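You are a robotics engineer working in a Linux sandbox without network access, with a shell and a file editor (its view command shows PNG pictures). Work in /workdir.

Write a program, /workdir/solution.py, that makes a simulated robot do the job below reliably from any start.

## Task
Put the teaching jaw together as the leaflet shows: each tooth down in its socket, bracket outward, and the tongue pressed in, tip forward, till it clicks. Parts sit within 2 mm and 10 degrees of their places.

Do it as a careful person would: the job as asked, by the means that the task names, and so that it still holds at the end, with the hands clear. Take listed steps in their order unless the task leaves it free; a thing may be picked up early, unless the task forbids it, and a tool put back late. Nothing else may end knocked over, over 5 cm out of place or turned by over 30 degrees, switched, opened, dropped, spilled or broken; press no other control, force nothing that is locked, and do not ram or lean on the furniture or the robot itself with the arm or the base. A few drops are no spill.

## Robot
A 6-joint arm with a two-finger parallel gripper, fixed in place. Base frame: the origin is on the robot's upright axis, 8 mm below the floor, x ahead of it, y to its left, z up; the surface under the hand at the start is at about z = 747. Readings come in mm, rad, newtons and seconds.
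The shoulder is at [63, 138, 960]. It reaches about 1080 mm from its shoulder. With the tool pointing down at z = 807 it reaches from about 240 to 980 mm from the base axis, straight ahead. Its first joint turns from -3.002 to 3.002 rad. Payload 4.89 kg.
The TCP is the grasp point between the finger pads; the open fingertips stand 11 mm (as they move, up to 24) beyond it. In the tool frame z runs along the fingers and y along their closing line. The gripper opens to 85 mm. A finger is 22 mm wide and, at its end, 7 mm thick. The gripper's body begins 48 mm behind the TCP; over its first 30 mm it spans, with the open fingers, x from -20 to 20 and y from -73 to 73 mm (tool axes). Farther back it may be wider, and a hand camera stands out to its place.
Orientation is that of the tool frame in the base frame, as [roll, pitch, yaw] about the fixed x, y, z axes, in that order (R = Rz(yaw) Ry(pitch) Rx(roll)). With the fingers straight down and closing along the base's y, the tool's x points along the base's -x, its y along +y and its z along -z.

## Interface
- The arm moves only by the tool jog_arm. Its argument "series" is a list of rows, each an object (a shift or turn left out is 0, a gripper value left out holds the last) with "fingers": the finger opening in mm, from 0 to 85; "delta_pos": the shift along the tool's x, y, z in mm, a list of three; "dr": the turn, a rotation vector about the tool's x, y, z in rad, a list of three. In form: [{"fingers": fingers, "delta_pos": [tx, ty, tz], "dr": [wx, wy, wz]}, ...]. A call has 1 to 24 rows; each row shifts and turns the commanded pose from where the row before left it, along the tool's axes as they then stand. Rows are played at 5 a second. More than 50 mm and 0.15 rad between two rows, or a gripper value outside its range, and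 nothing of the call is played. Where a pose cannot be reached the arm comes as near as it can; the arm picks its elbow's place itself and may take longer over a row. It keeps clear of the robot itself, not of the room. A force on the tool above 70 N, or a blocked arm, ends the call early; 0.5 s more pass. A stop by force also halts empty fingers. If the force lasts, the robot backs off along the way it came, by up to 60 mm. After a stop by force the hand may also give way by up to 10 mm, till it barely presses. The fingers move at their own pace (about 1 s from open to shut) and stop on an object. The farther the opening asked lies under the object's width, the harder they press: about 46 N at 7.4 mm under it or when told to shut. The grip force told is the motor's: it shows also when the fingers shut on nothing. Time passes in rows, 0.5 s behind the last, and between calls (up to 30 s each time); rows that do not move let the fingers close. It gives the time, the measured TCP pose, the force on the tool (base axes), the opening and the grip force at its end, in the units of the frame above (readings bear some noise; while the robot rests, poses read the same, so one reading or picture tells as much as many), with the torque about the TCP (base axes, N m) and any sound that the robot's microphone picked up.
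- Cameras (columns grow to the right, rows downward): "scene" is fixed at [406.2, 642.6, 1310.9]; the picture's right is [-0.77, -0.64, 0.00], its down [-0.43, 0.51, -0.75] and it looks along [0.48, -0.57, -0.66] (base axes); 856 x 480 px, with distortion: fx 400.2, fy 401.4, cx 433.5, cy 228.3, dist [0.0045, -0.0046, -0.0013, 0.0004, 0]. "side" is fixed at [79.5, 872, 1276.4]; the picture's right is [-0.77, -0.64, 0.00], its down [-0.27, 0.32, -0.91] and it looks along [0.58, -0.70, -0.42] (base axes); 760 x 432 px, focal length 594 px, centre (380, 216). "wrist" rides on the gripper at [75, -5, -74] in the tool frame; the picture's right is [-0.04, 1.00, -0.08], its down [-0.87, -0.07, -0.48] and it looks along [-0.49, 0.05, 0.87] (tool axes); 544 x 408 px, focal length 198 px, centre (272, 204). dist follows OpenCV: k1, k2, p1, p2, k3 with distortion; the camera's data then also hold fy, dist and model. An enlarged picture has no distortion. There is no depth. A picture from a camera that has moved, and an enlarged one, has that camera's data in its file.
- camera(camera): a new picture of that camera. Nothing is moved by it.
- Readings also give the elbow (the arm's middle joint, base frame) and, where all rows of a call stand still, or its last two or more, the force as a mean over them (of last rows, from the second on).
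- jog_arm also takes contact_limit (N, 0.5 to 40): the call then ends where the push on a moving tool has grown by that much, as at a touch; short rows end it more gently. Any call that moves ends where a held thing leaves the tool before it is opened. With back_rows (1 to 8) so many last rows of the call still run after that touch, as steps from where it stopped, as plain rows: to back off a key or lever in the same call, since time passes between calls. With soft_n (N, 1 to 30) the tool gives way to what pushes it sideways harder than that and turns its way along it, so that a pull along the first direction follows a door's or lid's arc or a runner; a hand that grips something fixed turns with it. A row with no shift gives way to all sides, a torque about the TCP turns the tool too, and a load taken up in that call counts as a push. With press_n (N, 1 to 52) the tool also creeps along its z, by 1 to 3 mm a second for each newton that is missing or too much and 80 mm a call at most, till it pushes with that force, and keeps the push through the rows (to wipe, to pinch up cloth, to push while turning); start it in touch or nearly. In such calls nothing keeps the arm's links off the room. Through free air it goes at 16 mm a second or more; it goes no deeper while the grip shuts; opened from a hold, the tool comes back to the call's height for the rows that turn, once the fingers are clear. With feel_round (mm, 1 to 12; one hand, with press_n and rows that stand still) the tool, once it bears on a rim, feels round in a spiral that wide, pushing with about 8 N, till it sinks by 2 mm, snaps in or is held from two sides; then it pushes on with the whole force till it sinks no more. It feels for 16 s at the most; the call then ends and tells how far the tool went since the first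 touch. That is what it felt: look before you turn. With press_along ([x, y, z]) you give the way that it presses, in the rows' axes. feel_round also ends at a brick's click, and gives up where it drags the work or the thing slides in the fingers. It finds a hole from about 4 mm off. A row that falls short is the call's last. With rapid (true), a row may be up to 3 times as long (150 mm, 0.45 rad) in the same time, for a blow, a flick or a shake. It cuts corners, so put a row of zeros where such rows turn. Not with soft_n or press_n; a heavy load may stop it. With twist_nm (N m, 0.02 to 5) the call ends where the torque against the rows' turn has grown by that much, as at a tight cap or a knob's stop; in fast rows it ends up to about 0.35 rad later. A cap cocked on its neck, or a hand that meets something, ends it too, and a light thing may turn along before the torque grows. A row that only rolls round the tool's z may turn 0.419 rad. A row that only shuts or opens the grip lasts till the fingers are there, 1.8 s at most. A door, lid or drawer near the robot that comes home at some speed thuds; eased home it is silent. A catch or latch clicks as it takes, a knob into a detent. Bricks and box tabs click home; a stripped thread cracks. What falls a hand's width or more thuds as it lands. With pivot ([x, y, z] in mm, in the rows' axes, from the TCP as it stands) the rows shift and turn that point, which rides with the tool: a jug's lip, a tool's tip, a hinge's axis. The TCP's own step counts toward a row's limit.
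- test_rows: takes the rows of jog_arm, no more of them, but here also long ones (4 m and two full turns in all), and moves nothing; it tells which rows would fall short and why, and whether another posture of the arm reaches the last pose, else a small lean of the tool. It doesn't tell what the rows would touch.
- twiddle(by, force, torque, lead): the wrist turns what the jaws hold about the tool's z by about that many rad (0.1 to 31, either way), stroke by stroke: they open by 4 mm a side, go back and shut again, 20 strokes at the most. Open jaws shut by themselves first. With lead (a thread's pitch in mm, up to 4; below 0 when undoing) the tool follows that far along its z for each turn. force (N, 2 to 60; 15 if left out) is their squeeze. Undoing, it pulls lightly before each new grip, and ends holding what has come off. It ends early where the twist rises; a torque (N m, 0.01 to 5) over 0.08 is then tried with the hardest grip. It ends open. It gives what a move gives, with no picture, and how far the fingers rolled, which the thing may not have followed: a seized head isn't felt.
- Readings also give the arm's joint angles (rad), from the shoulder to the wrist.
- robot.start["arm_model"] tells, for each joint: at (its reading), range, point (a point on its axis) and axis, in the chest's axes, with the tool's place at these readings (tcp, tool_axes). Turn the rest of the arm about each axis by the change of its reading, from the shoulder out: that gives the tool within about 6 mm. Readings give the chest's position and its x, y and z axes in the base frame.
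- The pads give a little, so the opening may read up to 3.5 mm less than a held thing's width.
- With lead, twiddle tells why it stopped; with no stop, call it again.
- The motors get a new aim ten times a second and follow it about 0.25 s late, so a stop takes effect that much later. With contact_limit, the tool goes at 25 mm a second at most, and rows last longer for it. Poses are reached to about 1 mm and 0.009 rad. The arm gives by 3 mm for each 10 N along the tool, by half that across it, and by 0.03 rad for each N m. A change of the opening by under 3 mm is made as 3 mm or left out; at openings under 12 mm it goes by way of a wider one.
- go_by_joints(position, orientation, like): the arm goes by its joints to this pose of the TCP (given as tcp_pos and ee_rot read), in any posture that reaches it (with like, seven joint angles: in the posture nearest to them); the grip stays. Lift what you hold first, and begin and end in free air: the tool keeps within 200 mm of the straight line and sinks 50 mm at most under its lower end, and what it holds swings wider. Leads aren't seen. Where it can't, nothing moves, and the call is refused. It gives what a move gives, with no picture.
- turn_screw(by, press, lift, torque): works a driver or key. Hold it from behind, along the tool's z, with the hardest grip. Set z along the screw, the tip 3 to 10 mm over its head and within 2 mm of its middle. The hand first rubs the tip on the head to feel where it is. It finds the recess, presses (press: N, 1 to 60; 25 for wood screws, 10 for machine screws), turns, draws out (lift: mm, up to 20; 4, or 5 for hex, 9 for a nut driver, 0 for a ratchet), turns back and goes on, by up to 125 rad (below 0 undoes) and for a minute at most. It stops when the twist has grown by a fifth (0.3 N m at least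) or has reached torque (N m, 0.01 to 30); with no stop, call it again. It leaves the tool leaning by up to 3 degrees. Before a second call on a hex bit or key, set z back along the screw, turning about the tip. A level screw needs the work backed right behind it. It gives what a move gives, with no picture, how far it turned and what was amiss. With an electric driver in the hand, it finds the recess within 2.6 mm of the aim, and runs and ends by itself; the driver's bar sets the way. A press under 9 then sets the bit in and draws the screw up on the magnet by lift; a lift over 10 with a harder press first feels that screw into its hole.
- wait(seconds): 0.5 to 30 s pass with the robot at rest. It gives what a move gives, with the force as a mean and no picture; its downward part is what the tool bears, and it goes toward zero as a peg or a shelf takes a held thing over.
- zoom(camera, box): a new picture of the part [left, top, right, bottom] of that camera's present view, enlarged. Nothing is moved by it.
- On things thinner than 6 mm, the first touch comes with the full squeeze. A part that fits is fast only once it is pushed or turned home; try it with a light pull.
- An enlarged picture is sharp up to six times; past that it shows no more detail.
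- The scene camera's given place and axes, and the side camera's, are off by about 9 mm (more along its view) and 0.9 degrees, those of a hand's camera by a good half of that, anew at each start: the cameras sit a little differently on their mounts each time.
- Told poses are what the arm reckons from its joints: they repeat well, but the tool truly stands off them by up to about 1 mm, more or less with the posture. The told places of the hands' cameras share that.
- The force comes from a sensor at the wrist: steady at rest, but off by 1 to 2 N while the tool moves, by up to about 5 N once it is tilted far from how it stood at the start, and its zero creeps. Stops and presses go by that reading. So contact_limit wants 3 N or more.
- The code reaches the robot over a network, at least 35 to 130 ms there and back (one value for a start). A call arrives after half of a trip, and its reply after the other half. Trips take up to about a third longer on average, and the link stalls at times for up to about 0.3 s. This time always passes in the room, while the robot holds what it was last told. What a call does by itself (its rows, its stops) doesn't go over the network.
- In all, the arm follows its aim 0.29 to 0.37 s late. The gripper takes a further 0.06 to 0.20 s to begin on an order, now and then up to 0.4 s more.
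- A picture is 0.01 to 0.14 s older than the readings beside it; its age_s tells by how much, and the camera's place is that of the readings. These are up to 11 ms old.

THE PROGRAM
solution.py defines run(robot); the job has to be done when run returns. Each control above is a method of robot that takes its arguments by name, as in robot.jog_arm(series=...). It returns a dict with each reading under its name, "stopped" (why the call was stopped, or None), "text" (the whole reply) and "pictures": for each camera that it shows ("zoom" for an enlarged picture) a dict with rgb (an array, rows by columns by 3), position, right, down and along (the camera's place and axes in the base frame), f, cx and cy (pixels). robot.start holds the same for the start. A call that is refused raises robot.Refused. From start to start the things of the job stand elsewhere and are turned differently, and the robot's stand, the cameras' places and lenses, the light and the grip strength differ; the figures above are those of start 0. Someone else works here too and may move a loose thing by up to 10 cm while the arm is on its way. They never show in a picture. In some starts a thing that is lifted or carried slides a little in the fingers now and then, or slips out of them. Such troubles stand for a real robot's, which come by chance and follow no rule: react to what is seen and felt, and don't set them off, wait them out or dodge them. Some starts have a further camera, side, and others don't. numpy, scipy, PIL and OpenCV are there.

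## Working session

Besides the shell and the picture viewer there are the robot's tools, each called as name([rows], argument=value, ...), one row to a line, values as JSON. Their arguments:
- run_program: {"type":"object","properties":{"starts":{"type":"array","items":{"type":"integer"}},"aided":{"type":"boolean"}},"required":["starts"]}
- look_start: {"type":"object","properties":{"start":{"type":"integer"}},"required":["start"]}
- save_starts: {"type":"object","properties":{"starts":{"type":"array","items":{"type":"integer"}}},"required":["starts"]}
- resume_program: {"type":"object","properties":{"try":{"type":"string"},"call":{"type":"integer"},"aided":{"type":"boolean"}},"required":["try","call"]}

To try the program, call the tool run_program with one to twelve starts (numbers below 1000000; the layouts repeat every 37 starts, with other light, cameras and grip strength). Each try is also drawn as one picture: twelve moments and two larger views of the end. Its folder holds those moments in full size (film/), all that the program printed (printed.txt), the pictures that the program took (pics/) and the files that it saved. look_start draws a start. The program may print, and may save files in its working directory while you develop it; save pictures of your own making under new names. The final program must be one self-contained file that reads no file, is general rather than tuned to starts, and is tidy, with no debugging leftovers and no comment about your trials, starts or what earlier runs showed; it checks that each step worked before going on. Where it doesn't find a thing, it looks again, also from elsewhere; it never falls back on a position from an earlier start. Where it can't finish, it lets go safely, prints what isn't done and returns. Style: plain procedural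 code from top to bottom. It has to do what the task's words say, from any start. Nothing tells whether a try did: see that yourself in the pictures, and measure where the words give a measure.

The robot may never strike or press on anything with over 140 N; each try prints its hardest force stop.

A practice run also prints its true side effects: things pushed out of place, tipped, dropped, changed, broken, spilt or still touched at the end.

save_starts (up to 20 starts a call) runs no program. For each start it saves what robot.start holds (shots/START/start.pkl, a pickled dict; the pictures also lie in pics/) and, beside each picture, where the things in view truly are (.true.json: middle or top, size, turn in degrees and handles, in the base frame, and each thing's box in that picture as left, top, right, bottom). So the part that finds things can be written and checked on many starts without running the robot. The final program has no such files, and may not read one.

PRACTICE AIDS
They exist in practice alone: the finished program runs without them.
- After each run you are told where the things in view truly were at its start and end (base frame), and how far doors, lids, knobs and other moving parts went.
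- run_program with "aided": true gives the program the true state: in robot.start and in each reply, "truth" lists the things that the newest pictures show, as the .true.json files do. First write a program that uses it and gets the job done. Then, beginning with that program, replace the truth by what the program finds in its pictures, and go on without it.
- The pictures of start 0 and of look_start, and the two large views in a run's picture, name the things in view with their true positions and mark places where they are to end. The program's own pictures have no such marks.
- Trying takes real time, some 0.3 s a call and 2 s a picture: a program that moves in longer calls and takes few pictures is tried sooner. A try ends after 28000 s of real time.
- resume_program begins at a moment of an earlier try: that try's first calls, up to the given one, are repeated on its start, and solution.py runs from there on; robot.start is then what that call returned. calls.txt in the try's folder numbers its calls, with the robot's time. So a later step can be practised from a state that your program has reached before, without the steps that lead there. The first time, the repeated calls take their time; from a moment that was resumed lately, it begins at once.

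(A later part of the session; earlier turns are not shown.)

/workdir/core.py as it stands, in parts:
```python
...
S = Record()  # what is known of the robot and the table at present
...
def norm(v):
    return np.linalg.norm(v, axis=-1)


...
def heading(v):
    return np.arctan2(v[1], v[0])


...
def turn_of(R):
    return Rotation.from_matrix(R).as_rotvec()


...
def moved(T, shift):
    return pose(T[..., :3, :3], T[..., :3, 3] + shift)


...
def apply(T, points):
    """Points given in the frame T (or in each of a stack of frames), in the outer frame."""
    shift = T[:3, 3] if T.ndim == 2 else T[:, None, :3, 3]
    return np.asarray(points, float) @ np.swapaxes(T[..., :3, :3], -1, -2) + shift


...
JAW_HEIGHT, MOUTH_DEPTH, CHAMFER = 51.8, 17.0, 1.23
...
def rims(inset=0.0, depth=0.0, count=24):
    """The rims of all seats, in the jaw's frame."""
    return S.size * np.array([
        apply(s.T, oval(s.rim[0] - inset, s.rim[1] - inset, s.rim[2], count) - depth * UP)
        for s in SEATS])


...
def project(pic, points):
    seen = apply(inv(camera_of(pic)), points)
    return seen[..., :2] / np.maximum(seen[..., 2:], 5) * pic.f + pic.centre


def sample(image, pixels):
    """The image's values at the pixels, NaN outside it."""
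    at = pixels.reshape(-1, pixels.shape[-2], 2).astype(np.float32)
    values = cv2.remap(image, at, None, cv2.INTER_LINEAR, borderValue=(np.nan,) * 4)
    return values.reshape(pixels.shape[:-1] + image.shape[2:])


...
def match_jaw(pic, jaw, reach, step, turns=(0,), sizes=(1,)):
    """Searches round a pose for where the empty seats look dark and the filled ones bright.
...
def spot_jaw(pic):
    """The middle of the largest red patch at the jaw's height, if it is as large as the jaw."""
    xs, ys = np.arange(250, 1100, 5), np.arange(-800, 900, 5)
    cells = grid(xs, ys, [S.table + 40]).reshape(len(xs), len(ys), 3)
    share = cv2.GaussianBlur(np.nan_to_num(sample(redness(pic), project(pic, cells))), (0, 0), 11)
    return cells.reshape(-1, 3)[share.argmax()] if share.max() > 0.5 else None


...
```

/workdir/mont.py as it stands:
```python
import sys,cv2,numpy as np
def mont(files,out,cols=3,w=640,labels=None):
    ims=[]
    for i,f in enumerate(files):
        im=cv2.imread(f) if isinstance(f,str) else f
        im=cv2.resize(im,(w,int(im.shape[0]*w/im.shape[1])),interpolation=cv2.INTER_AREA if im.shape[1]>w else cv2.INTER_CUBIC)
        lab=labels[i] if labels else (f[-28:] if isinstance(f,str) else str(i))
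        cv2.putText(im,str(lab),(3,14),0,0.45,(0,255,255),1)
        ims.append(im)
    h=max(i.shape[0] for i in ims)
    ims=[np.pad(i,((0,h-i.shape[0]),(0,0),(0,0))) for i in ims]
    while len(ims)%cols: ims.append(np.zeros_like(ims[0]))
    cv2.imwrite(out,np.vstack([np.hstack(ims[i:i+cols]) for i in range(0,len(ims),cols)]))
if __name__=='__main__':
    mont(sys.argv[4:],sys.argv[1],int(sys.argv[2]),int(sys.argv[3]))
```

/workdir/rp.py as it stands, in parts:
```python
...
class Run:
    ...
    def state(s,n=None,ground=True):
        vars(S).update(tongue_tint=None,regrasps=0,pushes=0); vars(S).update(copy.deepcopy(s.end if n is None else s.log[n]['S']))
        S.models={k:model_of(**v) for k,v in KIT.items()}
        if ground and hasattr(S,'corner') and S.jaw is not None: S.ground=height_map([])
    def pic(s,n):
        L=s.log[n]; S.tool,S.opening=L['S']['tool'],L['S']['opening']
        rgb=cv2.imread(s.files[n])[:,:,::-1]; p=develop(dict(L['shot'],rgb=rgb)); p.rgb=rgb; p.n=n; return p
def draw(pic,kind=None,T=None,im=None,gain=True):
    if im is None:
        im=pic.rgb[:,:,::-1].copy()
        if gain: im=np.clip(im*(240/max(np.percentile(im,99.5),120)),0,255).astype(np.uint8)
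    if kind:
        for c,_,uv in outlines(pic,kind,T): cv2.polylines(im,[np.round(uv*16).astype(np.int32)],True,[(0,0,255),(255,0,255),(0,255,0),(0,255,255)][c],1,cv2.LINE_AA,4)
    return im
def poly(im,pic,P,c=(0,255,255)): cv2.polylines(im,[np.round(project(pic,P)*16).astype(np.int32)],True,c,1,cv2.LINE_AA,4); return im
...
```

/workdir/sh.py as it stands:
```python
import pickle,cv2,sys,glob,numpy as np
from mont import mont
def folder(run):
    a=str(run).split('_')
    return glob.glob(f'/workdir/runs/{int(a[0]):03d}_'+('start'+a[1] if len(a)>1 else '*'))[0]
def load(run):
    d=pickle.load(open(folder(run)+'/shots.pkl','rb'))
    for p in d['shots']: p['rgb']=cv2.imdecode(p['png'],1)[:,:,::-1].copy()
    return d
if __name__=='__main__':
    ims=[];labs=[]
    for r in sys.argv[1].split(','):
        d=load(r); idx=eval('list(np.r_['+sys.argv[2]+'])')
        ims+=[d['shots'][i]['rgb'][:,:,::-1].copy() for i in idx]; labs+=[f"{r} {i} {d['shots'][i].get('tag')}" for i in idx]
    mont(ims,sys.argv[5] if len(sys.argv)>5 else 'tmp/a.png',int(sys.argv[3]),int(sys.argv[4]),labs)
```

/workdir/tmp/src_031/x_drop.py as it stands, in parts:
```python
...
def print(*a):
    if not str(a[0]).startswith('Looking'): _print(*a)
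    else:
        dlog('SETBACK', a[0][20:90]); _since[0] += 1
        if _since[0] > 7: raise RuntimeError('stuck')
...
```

run_program(starts=[200,205,221,185,186,187,188,189,190,191,193,194], aided=true)

```text
start 200: the program ran to its end; ended at 1130 s after 564 calls; force stops 0; side effects: none; picture: runs/035_start200/film.png
truly, at the start (base frame, mm): teaching jaw middle [707.0, 364.0, 762.0], turned -102.0 degrees; incisor middle [890.0, 665.0, 742.0], turned -26.0 degrees; incisor middle [800.0, 743.0, 742.0], turned -51.0 degrees; incisor middle [555.0, 204.0, 742.0], turned 114.0 degrees; incisor middle [737.0, 167.0, 772.0], turned 91.0 degrees; canine tooth middle [756.0, 643.0, 775.0], turned -125.0 degrees; canine tooth middle [672.0, 114.0, 775.0], turned 88.0 degrees; premolar middle [700.0, 659.0, 770.0], turned 74.0 degrees; premolar middle [542.0, 312.0, 745.0], turned 180.0 degrees; premolar middle [740.0, 585.0, 770.0], turned 74.0 degrees; premolar middle [851.0, 253.0, 745.0], turned 102.0 degrees; large molar middle [520.0, 509.0, 762.0], turned 30.0 degrees; large molar middle [730.0, 107.0, 771.0], turned -7.0 degrees; small molar middle [679.0, 174.0, 769.0], turned -89.0 degrees; small molar middle [683.0, 601.0, 770.0], turned 84.0 degrees; model tongue middle [790.0, 96.0, 778.0], turned 175.0 degrees
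truly, at the end (base frame, mm): teaching jaw middle [707.0, 364.0, 762.0], turned -102.0 degrees; incisor middle [640.0, 370.0, 788.0], turned -92.0 degrees; incisor middle [644.0, 388.0, 788.0], turned -115.0 degrees; incisor middle [643.0, 351.0, 788.0], turned -71.0 degrees; incisor middle [655.0, 403.0, 788.0], turned -134.0 degrees; canine tooth middle [653.0, 332.0, 791.0], turned -57.0 degrees; canine tooth middle [672.0, 416.0, 791.0], turned -149.0 degrees; premolar middle [716.0, 430.0, 787.0], turned -176.0 degrees; premolar middle [688.0, 301.0, 787.0], turned -35.0 degrees; premolar middle [693.0, 425.0, 787.0], turned -162.0 degrees; premolar middle [669.0, 315.0, 787.0], turned -42.0 degrees; large molar middle [714.0, 287.0, 786.0], turned -24.0 degrees; large molar middle [746.0, 431.0, 786.0], turned 179.0 degrees; small molar middle [746.0, 276.0, 785.0], turned -16.0 degrees; small molar middle [779.0, 428.0, 785.0], turned 170.0 degrees; model tongue middle [736.0, 358.0, 778.0], turned -103.0 degrees
Looking again: stopped in row 9: the held thing left the tool; the commanded pose is now the measured one.
The jaw is put together.

start 205: the program ran to its end; ended at 942 s after 502 calls; force stops 0; side effects: none; picture: runs/035_start205/film.png
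truly, at the start (base frame, mm): teaching jaw middle [696.0, 401.0, 772.0], turned -91.0 degrees; incisor middle [898.0, 656.0, 753.0], turned -173.0 degrees; incisor middle [783.0, 664.0, 783.0], turned -89.0 degrees; incisor middle [581.0, 292.0, 753.0], turned 150.0 degrees; incisor middle [755.0, 212.0, 782.0], turned -81.0 degrees; canine tooth middle [725.0, 672.0, 786.0], turned 109.0 degrees; canine tooth middle [700.0, 147.0, 785.0], turned -83.0 degrees; premolar middle [667.0, 680.0, 781.0], turned -93.0 degrees; premolar middle [584.0, 229.0, 755.0], turned 101.0 degrees; premolar middle [717.0, 612.0, 781.0], turned 77.0 degrees; premolar middle [824.0, 394.0, 755.0], turned -75.0 degrees; large molar middle [532.0, 524.0, 772.0], turned -105.0 degrees; large molar middle [759.0, 151.0, 782.0], turned 83.0 degrees; small molar middle [696.0, 208.0, 781.0], turned -105.0 degrees; small molar middle [659.0, 620.0, 781.0], turned -75.0 degrees; model tongue middle [821.0, 151.0, 789.0], turned 4.0 degrees
truly, at the end (base frame, mm): teaching jaw middle [696.0, 401.0, 772.0], turned -91.0 degrees; incisor middle [629.0, 412.0, 798.0], turned -104.0 degrees; incisor middle [637.0, 429.0, 798.0], turned -124.0 degrees; incisor middle [636.0, 375.0, 798.0], turned -59.0 degrees; incisor middle [629.0, 393.0, 798.0], turned -79.0 degrees; canine tooth middle [650.0, 359.0, 802.0], turned -42.0 degrees; canine tooth middle [650.0, 444.0, 802.0], turned -139.0 degrees; premolar middle [692.0, 468.0, 797.0], turned -159.0 degrees; premolar middle [668.0, 345.0, 797.0], turned -31.0 degrees; premolar middle [689.0, 335.0, 797.0], turned -21.0 degrees; premolar middle [670.0, 458.0, 797.0], turned -151.0 degrees; large molar middle [718.0, 326.0, 796.0], turned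 -13.0 degrees; large molar middle [720.0, 475.0, 796.0], turned -169.0 degrees; small molar middle [752.0, 322.0, 796.0], turned -4.0 degrees; small molar middle [754.0, 479.0, 796.0], turned -178.0 degrees; model tongue middle [725.0, 401.0, 789.0], turned -92.0 degrees
The jaw is put together.

start 221: the program ran to its end; ended at 1391 s after 694 calls; force stops 0; side effects: none; picture: runs/035_start221/film.png
truly, at the start (base frame, mm): teaching jaw middle [656.0, 347.0, 762.0], turned 178.0 degrees; incisor middle [882.0, 661.0, 742.0], turned -51.0 degrees; incisor middle [793.0, 715.0, 742.0], turned -170.0 degrees; incisor middle [871.0, 103.0, 742.0], turned -43.0 degrees; incisor middle [752.0, 171.0, 772.0], turned 94.0 degrees; canine tooth middle [747.0, 635.0, 776.0], turned 88.0 degrees; canine tooth middle [696.0, 105.0, 776.0], turned -59.0 degrees; premolar middle [689.0, 649.0, 771.0], turned -99.0 degrees; premolar middle [632.0, 163.0, 771.0], turned 100.0 degrees; premolar middle [733.0, 575.0, 771.0], turned 77.0 degrees; premolar middle [812.0, 270.0, 744.0], turned -67.0 degrees; large molar middle [686.0, 489.0, 762.0], turned -77.0 degrees; large molar middle [756.0, 109.0, 770.0], turned -84.0 degrees; small molar middle [692.0, 167.0, 770.0], turned -175.0 degrees; small molar middle [675.0, 589.0, 769.0], turned 77.0 degrees; model tongue middle [820.0, 109.0, 779.0], turned 4.0 degrees
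truly, at the end (base frame, mm): teaching jaw middle [653.0, 352.0, 762.0], turned -178.0 degrees; incisor middle [660.0, 421.0, 789.0], turned 170.0 degrees; incisor middle [678.0, 414.0, 789.0], turned 151.0 degrees; incisor middle [641.0, 420.0, 789.0], turned -167.0 degrees; incisor middle [624.0, 412.0, 789.0], turned -148.0 degrees; canine tooth middle [607.0, 397.0, 792.0], turned -131.0 degrees; canine tooth middle [696.0, 401.0, 792.0], turned 134.0 degrees; premolar middle [721.0, 360.0, 788.0], turned 112.0 degrees; premolar middle [710.0, 381.0, 788.0], turned 123.0 degrees; premolar middle [594.0, 378.0, 788.0], turned -117.0 degrees; premolar middle [585.0, 356.0, 788.0], turned -109.0 degrees; large molar middle [577.0, 326.0, 787.0], turned -100.0 degrees; large molar middle [730.0, 331.0, 787.0], turned 102.0 degrees; small molar middle [575.0, 291.0, 786.0], turned -91.0 degrees; small molar middle [735.0, 296.0, 786.0], turned 95.0 degrees; model tongue middle [654.0, 322.0, 779.0], turned -178.0 degrees
Looking again: stopped in row 1: the held thing left the tool; the commanded pose is now the measured one.
Looking again: stopped in row 3: the held thing left the tool; the commanded pose is now the measured one.
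Looking again: stopped in row 7: the held thing left the tool; the commanded pose is now the measured one.
The jaw is put together.

start 185: the program ran to its end; ended at 965 s after 506 calls; force stops 0; side effects: none; picture: runs/035_start185/film.png
truly, at the start (base frame, mm): teaching jaw middle [699.0, 219.0, 773.0], turned -95.0 degrees; incisor middle [590.0, 390.0, 753.0], turned -133.0 degrees; incisor middle [724.0, 573.0, 753.0], turned 113.0 degrees; incisor middle [553.0, 95.0, 753.0], turned -109.0 degrees; incisor middle [750.0, 30.0, 784.0], turned 94.0 degrees; canine tooth middle [779.0, 472.0, 788.0], turned 117.0 degrees; canine tooth middle [705.0, -45.0, 787.0], turned 112.0 degrees; premolar middle [719.0, 474.0, 782.0], turned 88.0 degrees; premolar middle [545.0, 23.0, 756.0], turned 38.0 degrees; premolar middle [777.0, 410.0, 782.0], turned -86.0 degrees; premolar middle [863.0, 132.0, 756.0], turned 125.0 degrees; large molar middle [659.0, 476.0, 782.0], turned 88.0 degrees; large molar middle [764.0, -31.0, 783.0], turned 112.0 degrees; small molar middle [691.0, 16.0, 781.0], turned 103.0 degrees; small molar middle [717.0, 412.0, 781.0], turned -88.0 degrees; model tongue middle [826.0, -21.0, 790.0], turned 13.0 degrees
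truly, at the end (base frame, mm): teaching jaw middle [699.0, 219.0, 773.0], turned -95.0 degrees; incisor middle [631.0, 235.0, 800.0], turned -105.0 degrees; incisor middle [635.0, 198.0, 800.0], turned -62.0 degrees; incisor middle [629.0, 216.0, 800.0], turned -83.0 degrees; incisor middle [640.0, 252.0, 800.0], turned -126.0 degrees; canine tooth middle [656.0, 267.0, 803.0], turned -142.0 degrees; canine tooth middle [648.0, 180.0, 803.0], turned -44.0 degrees; premolar middle [699.0, 288.0, 799.0], turned -164.0 degrees; premolar middle [667.0, 164.0, 799.0], turned -31.0 degrees; premolar middle [687.0, 152.0, 799.0], turned -26.0 degrees; premolar middle [676.0, 279.0, 799.0], turned -155.0 degrees; large molar middle [729.0, 293.0, 798.0], turned -173.0 degrees; large molar middle [716.0, 141.0, 798.0], turned -17.0 degrees; small molar middle [764.0, 294.0, 798.0], turned 179.0 degrees; small molar middle [750.0, 134.0, 798.0], turned -9.0 degrees; model tongue middle [729.0, 217.0, 791.0], turned -95.0 degrees
The jaw is put together.

start 186: the program ran to its end; ended at 895 s after 477 calls; force stops 0; side effects: none; picture: runs/035_start186/film.png
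truly, at the start (base frame, mm): teaching jaw middle [806.0, 318.0, 757.0], turned -88.0 degrees; incisor middle [611.0, 230.0, 738.0], turned -119.0 degrees; incisor middle [762.0, 684.0, 738.0], turned -41.0 degrees; incisor middle [678.0, -15.0, 738.0], turned 32.0 degrees; incisor middle [810.0, 121.0, 768.0], turned 79.0 degrees; canine tooth middle [809.0, 583.0, 772.0], turned 118.0 degrees; canine tooth middle [746.0, 63.0, 771.0], turned 80.0 degrees; premolar middle [750.0, 576.0, 768.0], turned -96.0 degrees; premolar middle [626.0, 131.0, 740.0], turned 103.0 degrees; premolar middle [817.0, 522.0, 767.0], turned 97.0 degrees; premolar middle [903.0, 182.0, 740.0], turned -25.0 degrees; large molar middle [624.0, 434.0, 757.0], turned -143.0 degrees; large molar middle [806.0, 59.0, 766.0], turned 90.0 degrees; small molar middle [750.0, 125.0, 765.0], turned 176.0 degrees; small molar middle [757.0, 514.0, 766.0], turned -76.0 degrees; model tongue middle [869.0, 51.0, 775.0], turned 176.0 degrees
truly, at the end (base frame, mm): teaching jaw middle [806.0, 318.0, 757.0], turned -88.0 degrees; incisor middle [738.0, 305.0, 784.0], turned -76.0 degrees; incisor middle [738.0, 325.0, 784.0], turned -101.0 degrees; incisor middle [746.0, 288.0, 784.0], turned -57.0 degrees; incisor middle [744.0, 343.0, 784.0], turned -122.0 degrees; canine tooth middle [761.0, 272.0, 787.0], turned -41.0 degrees; canine tooth middle [758.0, 360.0, 787.0], turned -137.0 degrees; premolar middle [798.0, 385.0, 783.0], turned -161.0 degrees; premolar middle [781.0, 259.0, 783.0], turned -28.0 degrees; premolar middle [777.0, 374.0, 783.0], turned -144.0 degrees; premolar middle [803.0, 250.0, 783.0], turned -18.0 degrees; large molar middle [833.0, 242.0, 782.0], turned -7.0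 degrees; large molar middle [828.0, 395.0, 782.0], turned -167.0 degrees; small molar middle [867.0, 239.0, 782.0], turned -1.0 degrees; small molar middle [862.0, 400.0, 782.0], turned -176.0 degrees; model tongue middle [836.0, 319.0, 775.0], turned -89.0 degrees
The jaw is put together.

start 187: the program ran to its end; ended at 959 s after 500 calls; force stops 0; side effects: none; picture: runs/035_start187/film.png
truly, at the start (base frame, mm): teaching jaw middle [678.0, 384.0, 771.0], turned -102.0 degrees; incisor middle [677.0, 568.0, 781.0], turned 76.0 degrees; incisor middle [824.0, 690.0, 752.0], turned -83.0 degrees; incisor middle [544.0, 213.0, 752.0], turned -84.0 degrees; incisor middle [727.0, 124.0, 781.0], turned 85.0 degrees; canine tooth middle [801.0, 608.0, 785.0], turned -87.0 degrees; canine tooth middle [664.0, 69.0, 785.0], turned 56.0 degrees; premolar middle [744.0, 617.0, 780.0], turned 76.0 degrees; premolar middle [859.0, 83.0, 754.0], turned 94.0 degrees; premolar middle [792.0, 549.0, 782.0], turned 97.0 degrees; premolar middle [818.0, 296.0, 754.0], turned -69.0 degrees; large molar middle [524.0, 510.0, 771.0], turned 143.0 degrees; large molar middle [721.0, 64.0, 780.0], turned -84.0 degrees; small molar middle [669.0, 129.0, 779.0], turned 104.0 degrees; small molar middle [734.0, 558.0, 780.0], turned 171.0 degrees; model tongue middle [782.0, 55.0, 788.0], turned -5.0 degrees
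truly, at the end (base frame, mm): teaching jaw middle [678.0, 384.0, 771.0], turned -102.0 degrees; incisor middle [615.0, 371.0, 797.0], turned -68.0 degrees; incisor middle [616.0, 407.0, 797.0], turned -114.0 degrees; incisor middle [612.0, 389.0, 797.0], turned -91.0 degrees; incisor middle [626.0, 423.0, 797.0], turned -134.0 degrees; canine tooth middle [643.0, 435.0, 800.0], turned -151.0 degrees; canine tooth middle [625.0, 353.0, 800.0], turned -54.0 degrees; premolar middle [687.0, 449.0, 796.0], turned -174.0 degrees; premolar middle [640.0, 335.0, 796.0], turned -41.0 degrees; premolar middle [664.0, 444.0, 796.0], turned -166.0 degrees; premolar middle [659.0, 321.0, 796.0], turned -33.0 degrees; large molar middle [685.0, 307.0, 795.0], turned -25.0 degrees; large molar middle [716.0, 451.0, 795.0], turned 180.0 degrees; small molar middle [716.0, 296.0, 794.0], turned -15.0 degrees; small molar middle [750.0, 448.0, 794.0], turned 170.0 degrees; model tongue middle [706.0, 378.0, 788.0], turned -103.0 degrees
The jaw is put together.

start 188: the program ran to its end; ended at 919 s after 464 calls; force stops 0; side effects: none; picture: runs/035_start188/film.png
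truly, at the start (base frame, mm): teaching jaw middle [746.0, 345.0, 761.0], turned -109.0 degrees; incisor middle [618.0, 444.0, 741.0], turned -175.0 degrees; incisor middle [854.0, 655.0, 741.0], turned -155.0 degrees; incisor middle [615.0, 228.0, 741.0], turned -93.0 degrees; incisor middle [807.0, 81.0, 772.0], turned 49.0 degrees; canine tooth middle [811.0, 569.0, 776.0], turned 53.0 degrees; canine tooth middle [661.0, 22.0, 743.0], turned -47.0 degrees; premolar middle [752.0, 579.0, 773.0], turned 101.0 degrees; premolar middle [655.0, 194.0, 743.0], turned -156.0 degrees; premolar middle [801.0, 508.0, 770.0], turned -104.0 degrees; premolar middle [901.0, 174.0, 743.0], turned 95.0 degrees; large molar middle [692.0, 589.0, 769.0], turned -98.0 degrees; large molar middle [772.0, 29.0, 769.0], turned -123.0 degrees; small molar middle [756.0, 114.0, 769.0], turned 54.0 degrees; small molar middle [741.0, 518.0, 769.0], turned 81.0 degrees; model tongue middle [822.0, -9.0, 778.0], turned -34.0 degrees
truly, at the end (base frame, mm): teaching jaw middle [746.0, 345.0, 761.0], turned -109.0 degrees; incisor middle [684.0, 376.0, 788.0], turned -121.0 degrees; incisor middle [679.0, 339.0, 788.0], turned -77.0 degrees; incisor middle [678.0, 358.0, 788.0], turned -98.0 degrees; incisor middle [697.0, 391.0, 788.0], turned -144.0 degrees; canine tooth middle [715.0, 402.0, 791.0], turned -157.0 degrees; canine tooth middle [687.0, 319.0, 791.0], turned -61.0 degrees; premolar middle [763.0, 411.0, 787.0], turned -180.0 degrees; premolar middle [718.0, 283.0, 787.0], turned -39.0 degrees; premolar middle [739.0, 409.0, 787.0], turned -168.0 degrees; premolar middle [701.0, 300.0, 787.0], turned -49.0 degrees; large molar middle [793.0, 409.0, 786.0], turned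 172.0 degrees; large molar middle [743.0, 265.0, 786.0], turned -31.0 degrees; small molar middle [775.0, 250.0, 785.0], turned -22.0 degrees; small molar middle [827.0, 402.0, 785.0], turned 164.0 degrees; model tongue middle [774.0, 335.0, 778.0], turned -109.0 degrees
The jaw is put together.

start 189: the program ran to its end; ended at 1022 s after 526 calls; force stops 0; side effects: none; picture: runs/035_start189/film.png
truly, at the start (base frame, mm): teaching jaw middle [714.0, 386.0, 755.0], turned -85.0 degrees; incisor middle [570.0, 485.0, 736.0], turned -35.0 degrees; incisor middle [728.0, 711.0, 736.0], turned 87.0 degrees; incisor middle [618.0, 222.0, 736.0], turned 141.0 degrees; incisor middle [748.0, 165.0, 766.0], turned -61.0 degrees; canine tooth middle [739.0, 630.0, 768.0], turned 108.0 degrees; canine tooth middle [713.0, 92.0, 769.0], turned -99.0 degrees; premolar middle [682.0, 625.0, 764.0], turned 87.0 degrees; premolar middle [580.0, 242.0, 738.0], turned 121.0 degrees; premolar middle [743.0, 572.0, 765.0], turned -75.0 degrees; premolar middle [832.0, 382.0, 738.0], turned -23.0 degrees; large molar middle [626.0, 620.0, 763.0], turned 91.0 degrees; large molar middle [767.0, 110.0, 763.0], turned -66.0 degrees; small molar middle [695.0, 147.0, 762.0], turned 109.0 degrees; small molar middle [687.0, 567.0, 764.0], turned -108.0 degrees; model tongue middle [825.0, 125.0, 771.0], turned 20.0 degrees
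truly, at the end (base frame, mm): teaching jaw middle [714.0, 386.0, 755.0], turned -85.0 degrees; incisor middle [649.0, 389.0, 780.0], turned -98.0 degrees; incisor middle [659.0, 355.0, 780.0], turned -53.0 degrees; incisor middle [651.0, 371.0, 780.0], turned -74.0 degrees; incisor middle [655.0, 406.0, 780.0], turned -113.0 degrees; canine tooth middle [666.0, 423.0, 783.0], turned -138.0 degrees; canine tooth middle [674.0, 341.0, 783.0], turned -37.0 degrees; premolar middle [714.0, 322.0, 779.0], turned -18.0 degrees; premolar middle [693.0, 330.0, 779.0], turned -24.0 degrees; premolar middle [703.0, 449.0, 779.0], turned -151.0 degrees; premolar middle [683.0, 438.0, 779.0], turned -146.0 degrees; large molar middle [730.0, 459.0, 778.0], turned -164.0 degrees; large molar middle [742.0, 317.0, 778.0], turned -7.0 degrees; small molar middle [776.0, 315.0, 778.0], turned 2.0 degrees; small molar middle [762.0, 466.0, 778.0], turned -173.0 degrees; model tongue middle [742.0, 388.0, 771.0], turned -86.0 degrees
Looking again: stopped in row 5: the held thing left the tool; the commanded pose is now the measured one.
The jaw is put together.

start 190: the program ran to its end; ended at 870 s after 464 calls; force stops 0; side effects: none; picture: runs/035_start190/film.png
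truly, at the start (base frame, mm): teaching jaw middle [694.0, 304.0, 764.0], turned -75.0 degrees; incisor middle [550.0, 400.0, 745.0], turned -82.0 degrees; incisor middle [675.0, 669.0, 745.0], turned -174.0 degrees; incisor middle [557.0, 114.0, 745.0], turned -172.0 degrees; incisor middle [776.0, 95.0, 774.0], turned 104.0 degrees; canine tooth middle [710.0, 554.0, 778.0], turned -58.0 degrees; canine tooth middle [726.0, 30.0, 777.0], turned 96.0 degrees; premolar middle [653.0, 550.0, 773.0], turned -84.0 degrees; premolar middle [722.0, 183.0, 747.0], turned 166.0 degrees; premolar middle [714.0, 495.0, 774.0], turned -75.0 degrees; premolar middle [843.0, 275.0, 747.0], turned 91.0 degrees; large molar middle [596.0, 546.0, 772.0], turned -84.0 degrees; large molar middle [783.0, 36.0, 772.0], turned 96.0 degrees; small molar middle [719.0, 89.0, 772.0], turned 85.0 degrees; small molar middle [657.0, 491.0, 771.0], turned 94.0 degrees; model tongue middle [843.0, 38.0, 780.0], turned 6.0 degrees
truly, at the end (base frame, mm): teaching jaw middle [694.0, 304.0, 764.0], turned -75.0 degrees; incisor middle [628.0, 296.0, 790.0], turned -84.0 degrees; incisor middle [644.0, 264.0, 790.0], turned -45.0 degrees; incisor middle [633.0, 279.0, 790.0], turned -66.0 degrees; incisor middle [631.0, 315.0, 790.0], turned -112.0 degrees; canine tooth middle [661.0, 252.0, 792.0], turned -27.0 degrees; canine tooth middle [640.0, 333.0, 792.0], turned -124.0 degrees; premolar middle [672.0, 365.0, 788.0], turned -145.0 degrees; premolar middle [682.0, 244.0, 788.0], turned -15.0 degrees; premolar middle [705.0, 240.0, 788.0], turned -7.0 degrees; premolar middle [655.0, 351.0, 788.0], turned -137.0 degrees; large molar middle [698.0, 380.0, 788.0], turned -155.0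 degrees; large molar middle [734.0, 239.0, 788.0], turned 3.0 degrees; small molar middle [729.0, 392.0, 787.0], turned -162.0 degrees; small molar middle [767.0, 244.0, 787.0], turned 12.0 degrees; model tongue middle [721.0, 311.0, 780.0], turned -76.0 degrees
The jaw is put together.

start 191: the program ran to its end; ended at 1009 s after 524 calls; force stops 0; side effects: none; picture: runs/035_start191/film.png
truly, at the start (base frame, mm): teaching jaw middle [582.0, 335.0, 773.0], turned -173.0 degrees; incisor middle [415.0, 507.0, 754.0], turned -112.0 degrees; incisor middle [639.0, 693.0, 754.0], turned 32.0 degrees; incisor middle [463.0, 187.0, 754.0], turned -42.0 degrees; incisor middle [660.0, 142.0, 783.0], turned 106.0 degrees; canine tooth middle [605.0, 575.0, 786.0], turned -77.0 degrees; canine tooth middle [610.0, 75.0, 787.0], turned -111.0 degrees; premolar middle [548.0, 572.0, 782.0], turned -92.0 degrees; premolar middle [488.0, 156.0, 756.0], turned -109.0 degrees; premolar middle [608.0, 516.0, 784.0], turned 78.0 degrees; premolar middle [727.0, 399.0, 756.0], turned 48.0 degrees; large molar middle [491.0, 569.0, 781.0], turned 93.0 degrees; large molar middle [667.0, 83.0, 782.0], turned 108.0 degrees; small molar middle [603.0, 134.0, 780.0], turned -77.0 degrees; small molar middle [551.0, 513.0, 781.0], turned -96.0 degrees; model tongue middle [727.0, 87.0, 789.0], turned -173.0 degrees
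truly, at the end (base frame, mm): teaching jaw middle [582.0, 335.0, 773.0], turned -173.0 degrees; incisor middle [565.0, 399.0, 799.0], turned -162.0 degrees; incisor middle [583.0, 401.0, 799.0], turned 174.0 degrees; incisor middle [549.0, 389.0, 799.0], turned -141.0 degrees; incisor middle [601.0, 396.0, 799.0], turned 155.0 degrees; canine tooth middle [535.0, 374.0, 801.0], turned -122.0 degrees; canine tooth middle [619.0, 385.0, 801.0], turned 139.0 degrees; premolar middle [518.0, 332.0, 797.0], turned -103.0 degrees; premolar middle [634.0, 368.0, 797.0], turned 127.0 degrees; premolar middle [646.0, 348.0, 797.0], turned 119.0 degrees; premolar middle [524.0, 354.0, 797.0], turned -113.0 degrees; large molar middle [657.0, 321.0, 797.0], turned 109.0 degrees; large molar middle [513.0, 303.0, 797.0], turned -94.0 degrees; small molar middle [513.0, 270.0, 796.0], turned -86.0 degrees; small molar middle [666.0, 289.0, 796.0], turned 100.0 degrees; model tongue middle [586.0, 306.0, 789.0], turned -173.0 degrees
Looking again: stopped in row 8: the held thing left the tool; the commanded pose is now the measured one.
The jaw is put together.

start 193: the program ran to its end; ended at 1028 s after 529 calls; force stops 0; side effects: none; picture: runs/035_start193/film.png
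truly, at the start (base frame, mm): teaching jaw middle [750.0, 279.0, 775.0], turned -83.0 degrees; incisor middle [619.0, 473.0, 755.0], turned 121.0 degrees; incisor middle [888.0, 561.0, 785.0], turned 97.0 degrees; incisor middle [599.0, 130.0, 755.0], turned -140.0 degrees; incisor middle [797.0, 76.0, 785.0], turned 103.0 degrees; canine tooth middle [829.0, 554.0, 789.0], turned 83.0 degrees; canine tooth middle [717.0, 120.0, 757.0], turned -173.0 degrees; premolar middle [769.0, 547.0, 784.0], turned 92.0 degrees; premolar middle [932.0, 38.0, 757.0], turned -67.0 degrees; premolar middle [836.0, 493.0, 784.0], turned 97.0 degrees; premolar middle [914.0, 210.0, 757.0], turned 73.0 degrees; large molar middle [709.0, 540.0, 783.0], turned 97.0 degrees; large molar middle [812.0, 16.0, 784.0], turned -99.0 degrees; small molar middle [739.0, 62.0, 783.0], turned 14.0 degrees; small molar middle [776.0, 486.0, 783.0], turned 97.0 degrees; model tongue middle [874.0, 26.0, 792.0], turned 14.0 degrees
truly, at the end (base frame, mm): teaching jaw middle [750.0, 279.0, 775.0], turned -83.0 degrees; incisor middle [681.0, 281.0, 802.0], turned -96.0 degrees; incisor middle [692.0, 245.0, 802.0], turned -57.0 degrees; incisor middle [683.0, 262.0, 802.0], turned -73.0 degrees; incisor middle [686.0, 300.0, 802.0], turned -113.0 degrees; canine tooth middle [698.0, 317.0, 805.0], turned -137.0 degrees; canine tooth middle [708.0, 230.0, 805.0], turned -33.0 degrees; premolar middle [752.0, 211.0, 801.0], turned -14.0 degrees; premolar middle [716.0, 333.0, 801.0], turned -145.0 degrees; premolar middle [737.0, 346.0, 801.0], turned -153.0 degrees; premolar middle [730.0, 219.0, 801.0], turned -23.0 degrees; large molar middle [782.0, 206.0, 800.0], turned -5.0 degrees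; large molar middle [765.0, 358.0, 800.0], turned -162.0 degrees; small molar middle [799.0, 365.0, 799.0], turned -171.0 degrees; small molar middle [817.0, 206.0, 799.0], turned 2.0 degrees; model tongue middle [780.0, 282.0, 792.0], turned -84.0 degrees
The jaw is put together.

start 194: the program ran to its end; ended at 9417 s after 5264 calls; force stops 0; side effects: none; picture: runs/035_start194/film.png
truly, at the start (base frame, mm): teaching jaw middle [676.0, 222.0, 758.0], turned -4.0 degrees; incisor middle [653.0, 388.0, 768.0], turned 93.0 degrees; incisor middle [716.0, 578.0, 738.0], turned 180.0 degrees; incisor middle [625.0, -53.0, 768.0], turned 91.0 degrees; incisor middle [743.0, 11.0, 768.0], turned -87.0 degrees; canine tooth middle [768.0, 455.0, 771.0], turned 102.0 degrees; canine tooth middle [685.0, -52.0, 772.0], turned 63.0 degrees; premolar middle [709.0, 452.0, 767.0], turned 118.0 degrees; premolar middle [576.0, 25.0, 740.0], turned 69.0 degrees; premolar middle [771.0, 394.0, 766.0], turned 93.0 degrees; premolar middle [802.0, 24.0, 768.0], turned -101.0 degrees; large molar middle [494.0, 336.0, 757.0], turned -62.0 degrees; large molar middle [744.0, -50.0, 766.0], turned 91.0 degrees; small molar middle [683.0, 10.0, 766.0], turned -99.0 degrees; small molar middle [712.0, 391.0, 765.0], turned 100.0 degrees; model tongue middle [806.0, -53.0, 774.0], turned 1.0 degrees
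truly, at the end (base frame, mm): teaching jaw middle [676.0, 222.0, 758.0], turned -4.0 degrees; incisor middle [653.0, 388.0, 768.0], turned 93.0 degrees; incisor middle [716.0, 578.0, 738.0], turned 180.0 degrees; incisor middle [625.0, -53.0, 768.0], turned 91.0 degrees; incisor middle [743.0, 11.0, 768.0], turned -87.0 degrees; canine tooth middle [768.0, 455.0, 771.0], turned 102.0 degrees; canine tooth middle [685.0, -52.0, 772.0], turned 63.0 degrees; premolar middle [709.0, 452.0, 767.0], turned 118.0 degrees; premolar middle [576.0, 25.0, 740.0], turned 69.0 degrees; premolar middle [771.0, 394.0, 766.0], turned 93.0 degrees; premolar middle [802.0, 24.0, 768.0], turned -100.0 degrees; large molar middle [494.0, 336.0, 757.0], turned -62.0 degrees; large molar middle [744.0, -50.0, 766.0], turned 91.0 degrees; small molar middle [482.0, 219.0, 744.0], turned -88.0 degrees; small molar middle [712.0, 391.0, 765.0], turned 100.0 degrees; model tongue middle [806.0, -53.0, 774.0], turned 1.0 degrees
Looking again: the small molar did not go home.
Not in place: incisor, incisor, incisor, incisor, canine, canine, premolar, premolar, premolar, premolar, large molar, large molar, small molar, small molar, tongue
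```

```bash
cd /workdir; for d in runs/035_*; do echo $d $(grep "FINAL" $d/dlog.txt) pushes $(grep -c "^best_push" $d/dlog.txt) lay $(grep -c "^lay_down" $d/dlog.txt) press $(grep -c "^press" $d/dlog.txt) surveys $(grep -c "^survey" $d/dlog.txt) wrong $(grep -c "ident.*WRONG" $d/dlog.txt); done
```

```text
runs/035_start185 FINAL worst mm, yaw, tilt [1.4 4. 3. ] pushes 0 lay 1 press 1 surveys 1 wrong 0
runs/035_start186 FINAL worst mm, yaw, tilt [1.1 4. 1. ] pushes 0 lay 1 press 1 surveys 1 wrong 0
runs/035_start187 FINAL worst mm, yaw, tilt [1.5 4. 0. ] pushes 1 lay 1 press 1 surveys 1 wrong 0
runs/035_start188 FINAL worst mm, yaw, tilt [1.2 3.1 3. ] pushes 0 lay 0 press 1 surveys 1 wrong 0
runs/035_start189 FINAL worst mm, yaw, tilt [1.3 5.6 2. ] pushes 0 lay 1 press 1 surveys 2 wrong 0
runs/035_start190 FINAL worst mm, yaw, tilt [1.5 5.1 1. ] pushes 0 lay 0 press 1 surveys 1 wrong 0
runs/035_start191 FINAL worst mm, yaw, tilt [1.6 3.6 3. ] pushes 1 lay 1 press 1 surveys 2 wrong 0
runs/035_start193 FINAL worst mm, yaw, tilt [1.8 6.6 2. ] pushes 1 lay 2 press 1 surveys 1 wrong 0
runs/035_start194 FINAL worst mm, yaw, tilt [328.5 156. 80. ] pushes 0 lay 89 press 1 surveys 2 wrong 0
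runs/035_start200 FINAL worst mm, yaw, tilt [1.4 4.5 3. ] pushes 3 lay 1 press 1 surveys 3 wrong 0
runs/035_start205 FINAL worst mm, yaw, tilt [1.9 1.6 2. ] pushes 1 lay 0 press 1 surveys 1 wrong 0
runs/035_start221 FINAL worst mm, yaw, tilt [1.3 1.9 0. ] pushes 7 lay 1 press 1 surveys 5 wrong 0
```

```bash
cd /workdir && cut -c1-215 runs/035_start194/dlog.txt | sed -n '1,3p;15,42p'; tail -3 runs/035_start194/dlog.txt
```

```text
  ident #15 [806.3 -49.8 778.8] tongue 0.85  d[1.5 3.5 2.8] tilt 2/0 yaw 7 0.8s
  ident #18 [683.1 -52.  779.6] canine 0.78  d[0.8 2.2 3.4] tilt 8/0 yaw -3 0.3s
  ident #21 [625.8 -51.7 779.6] incisor 0.80  d[-0.3  0.4  1.5] tilt 5/0 yaw 3 0.3s
  ident #57 [708.2 451.4 778.9] premolar 0.84  d[-1.9 -4.5  4.2] tilt 24/0 yaw -6 0.3s
  ident #60 [768.5 454.3 778.8] canine 0.79  d[ 0.7 -2.1  2.9] tilt 8/0 yaw 2 0.3s
  ident #63 [718.6 577.6 747.5] incisor 0.68  d[ 0.6 -0.2  0.7] tilt 81/83  2.7s
survey c21 #9 lack [0, 0, 0, 0, 0, 0] racks 2 16.0s
best_grasp c140 #67 small molar [683.6   9.3 780.9] tilt 15: cost 1.0 lean 11 w 27.1 +14 y[-1.  -0.  -0.1] z[ 0.1 -0.1 -1. ] at [ 0.7 -0.   4.4] 1.8s
check_hold c147 #68 [-0.9 -0.2 -0.7] 0deg | was  d[2.5 0.9 2.6] tilt 0/15 yaw -1 | now  d[1.5 0.7 1.9] tilt 0/15 yaw -1 | open 29.1 0.1s
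lower c151 #70 short 13.8 F[ 2.6 -0.9 -0.4] 0.0s
insert c146 #68 seat 13 lean 6 rel [ 2.2  0.  18.3] 1deg 0.3s
inspect c154 #70 miss 3.4 score 0.81 [ 1.9 -3.1  2.5] 15deg | seen  d[-1.3  3.   3.3] tilt 14/0 yaw 3 | seat  d[-3.5  3.5  0.6] tilt 0/0 yaw -2 0.2s
lower c160 #72 short 10.4 F[-0.1  0.3  0.9] 0.0s
press c158 #72 False 0.3s
inspect c166 #72 miss 3.3 score 0.80 [ 2.  -3.   2.4] 17deg | seen  d[-1.3  3.5  3.4] tilt 16/0 yaw 3 | seat  d[-3.5  3.5  0.6] tilt 0/0 yaw -2 0.2s
  ! settle c154 #70 the small molar did not go home
fit_jaw c174 #75 moved [ 0.2 -0.1  0. ] -0.5deg 0.1s
  ident #81 [601.9 249.3 793. ] small molar 0.85  d[-0.3  2.3  3.5] tilt 11/0 yaw 0 0.3s
survey c174 #75 lack [0, 0, 0, 0, 0, 0] racks 2 2.4s
fit_jaw c194 #85 moved [-0.   0.7  0. ] 0.1deg 0.1s
best_grasp c194 #85 small molar [602.4 250.4 795.3] tilt 12: cost 0.8 lean 11 w 27.1 +14 y[ 0.   1.  -0.1] z[-0.  -0.1 -1. ] at [-0.5 -1.5  4.8] 1.9s
check_hold c202 #86 [ 0.  -0.8 -0.6] 0deg | was  d[-1.6 -3.6  2.2] tilt 0/11 yaw -1 | now  d[-1.5 -4.3  1.6] tilt 0/11 yaw -1 | open 27.3 0.0s
lower c206 #88 short 22.7 F[0.1 0.3 0.5] 0.0s
check_hold c209 #88 [-0.2 -0.1 -0.1] 1deg | was  d[-1.3 -4.5  1.9] tilt 0/11 yaw 0 | now  d[-1.5 -4.5  1.8] tilt 0/11 yaw 0 | open 27.3 0.1s
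check_hold c213 #90 [-0.1 -0.2 -0.1] 0deg | was  d[-1.5 -4.5  1.5] tilt 0/10 yaw 0 | now  d[-1.6 -4.7  1.4] tilt 0/10 yaw 0 | open 27.3 0.1s
lower c216 #91 short 23.0 F[ 0.2 -0.1  0.8] 0.0s
check_hold c219 #91 [-0.1  0.1  0.1] 0deg | was  d[-1.6 -4.7  1.8] tilt 0/10 yaw 0 | now  d[-1.7 -4.6  1.8] tilt 0/10 yaw 0 | open 27.3 0.1s
check_hold c223 #93 [-0.1 -0.  -0. ] 0deg | was  d[-2.3 -4.2  1. ] tilt 0/10 yaw 0 | now  d[-2.4 -4.3  1. ] tilt 0/10 yaw 0 | open 27.3 0.1s
lower c226 #94 short 23.1 F[0.3 0.9 0.6] 0.0s
check_hold c229 #94 [-0.2 -0.  -0. ] 0deg | was  d[-1.6 -4.1  1.8] tilt 0/10 yaw 0 | now  d[-1.7 -4.1  1.8] tilt 0/10 yaw 0 | open 27.3 0.1s
check_hold c233 #96 [0. 0. 0.] 0deg | was  d[-2.4 -4.1  1.3] tilt 0/10 yaw 0 | now  d[-2.3 -4.1  1.3] tilt 0/10 yaw 0 | open 27.3 0.1s
FINAL worst mm, yaw, tilt [328.5 156.   80. ]
cpu 584 pics 1510 calls 5264
jaw err [  2.9 -11.4   1.4] size -16.6 table 4.0 lack [0, 0, 0, 0, 0, 0]
```

```bash
cd /workdir && cat > c1.py <<'EOF'
from rp import *
import core
r=Run(sys.argv[1])
print([ (i,L['who'][-3]) for i,L in enumerate(r.log[:11])])
r.state(3,False); pics=[r.pic(n) for n in range(3,9)]
r.state(9,False); print('size',S.size,'true',r.truth[0]['size'][0]/225,'mount',S.mount[:3,3],np.degrees(turn_of(S.mount[:3,:3])),'jaw',S.jaw[:3,3],np.degrees(heading(S.jaw[:,0])),r.truth[0]['yaw'])
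ims=[]
for p in pics:
    im=draw(p)
    for P in rims(): poly(im,p,apply(S.jaw,P))
    ims.append(im); print(match_jaw(p,S.jaw,0,1)[0])
mont(ims,'tmp/a.png',3,520)
EOF
python3 c1.py 35_194
```

```text
[(0, 'find_jaw'), (1, 'find_jaw'), (2, 'find_jaw'), (3, 'find_jaw'), (4, 'find_jaw'), (5, 'find_jaw'), (6, 'find_jaw'), (7, 'find_jaw'), (8, 'find_jaw'), (9, 'survey'), (10, 'survey')]
size 0.9038861660200013 true 0.9777777777777777 mount [-9.06  0.79 -3.  ] [ 0.29 -0.05 -0.35] jaw [678.26 212.41 782.79] 6.783589545274291 -4.0
0.18813194861778845
0.17500724792480468
0.19207565427765133
0.1502834586210029
0.16825751056821328
0.1892392818744366
```

View /workdir/tmp/a.png

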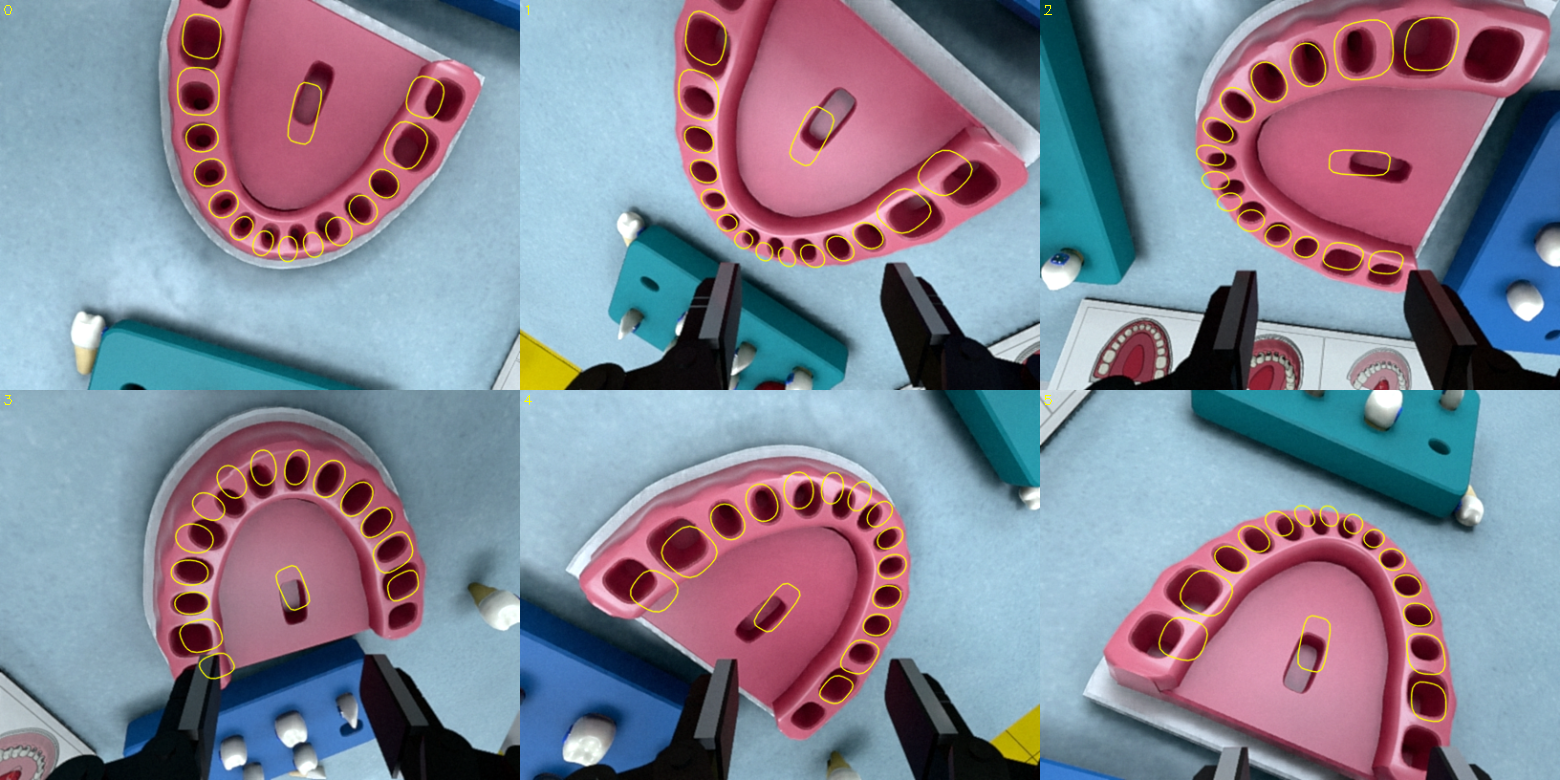

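```bash
cd /workdir && cat > c2.py <<'EOF'
from rp import *
import core,os
names=[os.path.basename(os.path.dirname(f)).replace('start','') for f in sorted(glob.glob('runs/019*/log.pkl')+glob.glob('runs/02[5-8]*/log.pkl')+glob.glob('runs/03[25]*/log.pkl'))]
out=[]
for nm in names:
    r=Run(nm); who=[L['who'][-3] for L in r.log[:14]]; k=who.index('survey')
    r.state(0,False); p0=r.pic(k-9); spot=spot_jaw(p0); spot[2]=S.table+JAW_HEIGHT*S.size
    pics=[r.pic(n) for n in range(k-6,k)]; spot2=spot_jaw(pics[0])
    c0=match_jaw(pics[0], moved(np.eye(4), spot), 36, 3, np.arange(0, 6.28, 0.07),(0.88, 0.94, 1, 1.06, 1.12))
    r.state(k,False)
    cs=[match_jaw(p,S.jaw,0,1)[0] for p in pics]
    b,d=rims(-1,count=8),rims(2.6,count=8)
    per=np.nanmean([np.nanmean((sample(p.light,project(p,apply(S.jaw,b)))-sample(p.light,project(p,apply(S.jaw,d)))).clip(-.4,.4),1) for p in pics],0)
    out.append((nm,abs(spot-c0[1][:3,3]).max(),abs(spot2-c0[1][:3,3])[:2].max(),c0[0],min(cs),np.mean(cs),per[:14].min(),per[14],norm(S.mount[:3,3]),np.degrees(norm(turn_of(S.mount[:3,:3])))))
A=np.array([o[1:] for o in out]); bad=[o[0] for o in out].index('035_194')
print('spot1 spot2 c0 min mean worstseat tongue mount deg',len(A)); print('bad',A[bad]); A=np.delete(A,bad,0)
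for q in (0,5,50,95,100): print(q,np.percentile(A,q,0))
EOF
python3 c2.py 2>&1 | grep -v Warn | tail -8
```

```text
Traceback (most recent call last):
  File "/workdir/c2.py", line 6, in <module>
    r=Run(nm); who=[L['who'][-3] for L in r.log[:14]]; k=who.index('survey')
                                                         ~~~~~~~~~^^^^^^^^^^
ValueError: 'survey' is not in list
```

```bash
cd /workdir && sed -i "s/r.log\[:14\]/r.log[:60]/; s/k=who.index('survey')/k=who.index('survey'); k!=9 and print(nm,k)/" c2.py && python3 c2.py 2>&1 | grep -v Warn | tail -12
```

```text
028_7 12
035_185 18
035_190 11
035_191 10
035_193 14
spot1 spot2 c0 min mean worstseat tongue mount deg 52
bad [33.   12.    0.21  0.15  0.18 -0.15  0.1   9.57  0.46]
0 [3.   2.   0.33 0.35 0.36 0.34 0.36 1.86 0.06]
5 [3.   3.   0.34 0.35 0.36 0.35 0.37 2.25 0.2 ]
50 [9.   6.   0.36 0.36 0.36 0.38 0.39 6.65 0.46]
95 [28.5   9.    0.37  0.36  0.37  0.4   0.4  11.    0.76]
100 [36.   11.    0.37  0.37  0.37  0.4   0.4  26.94  0.87]
```

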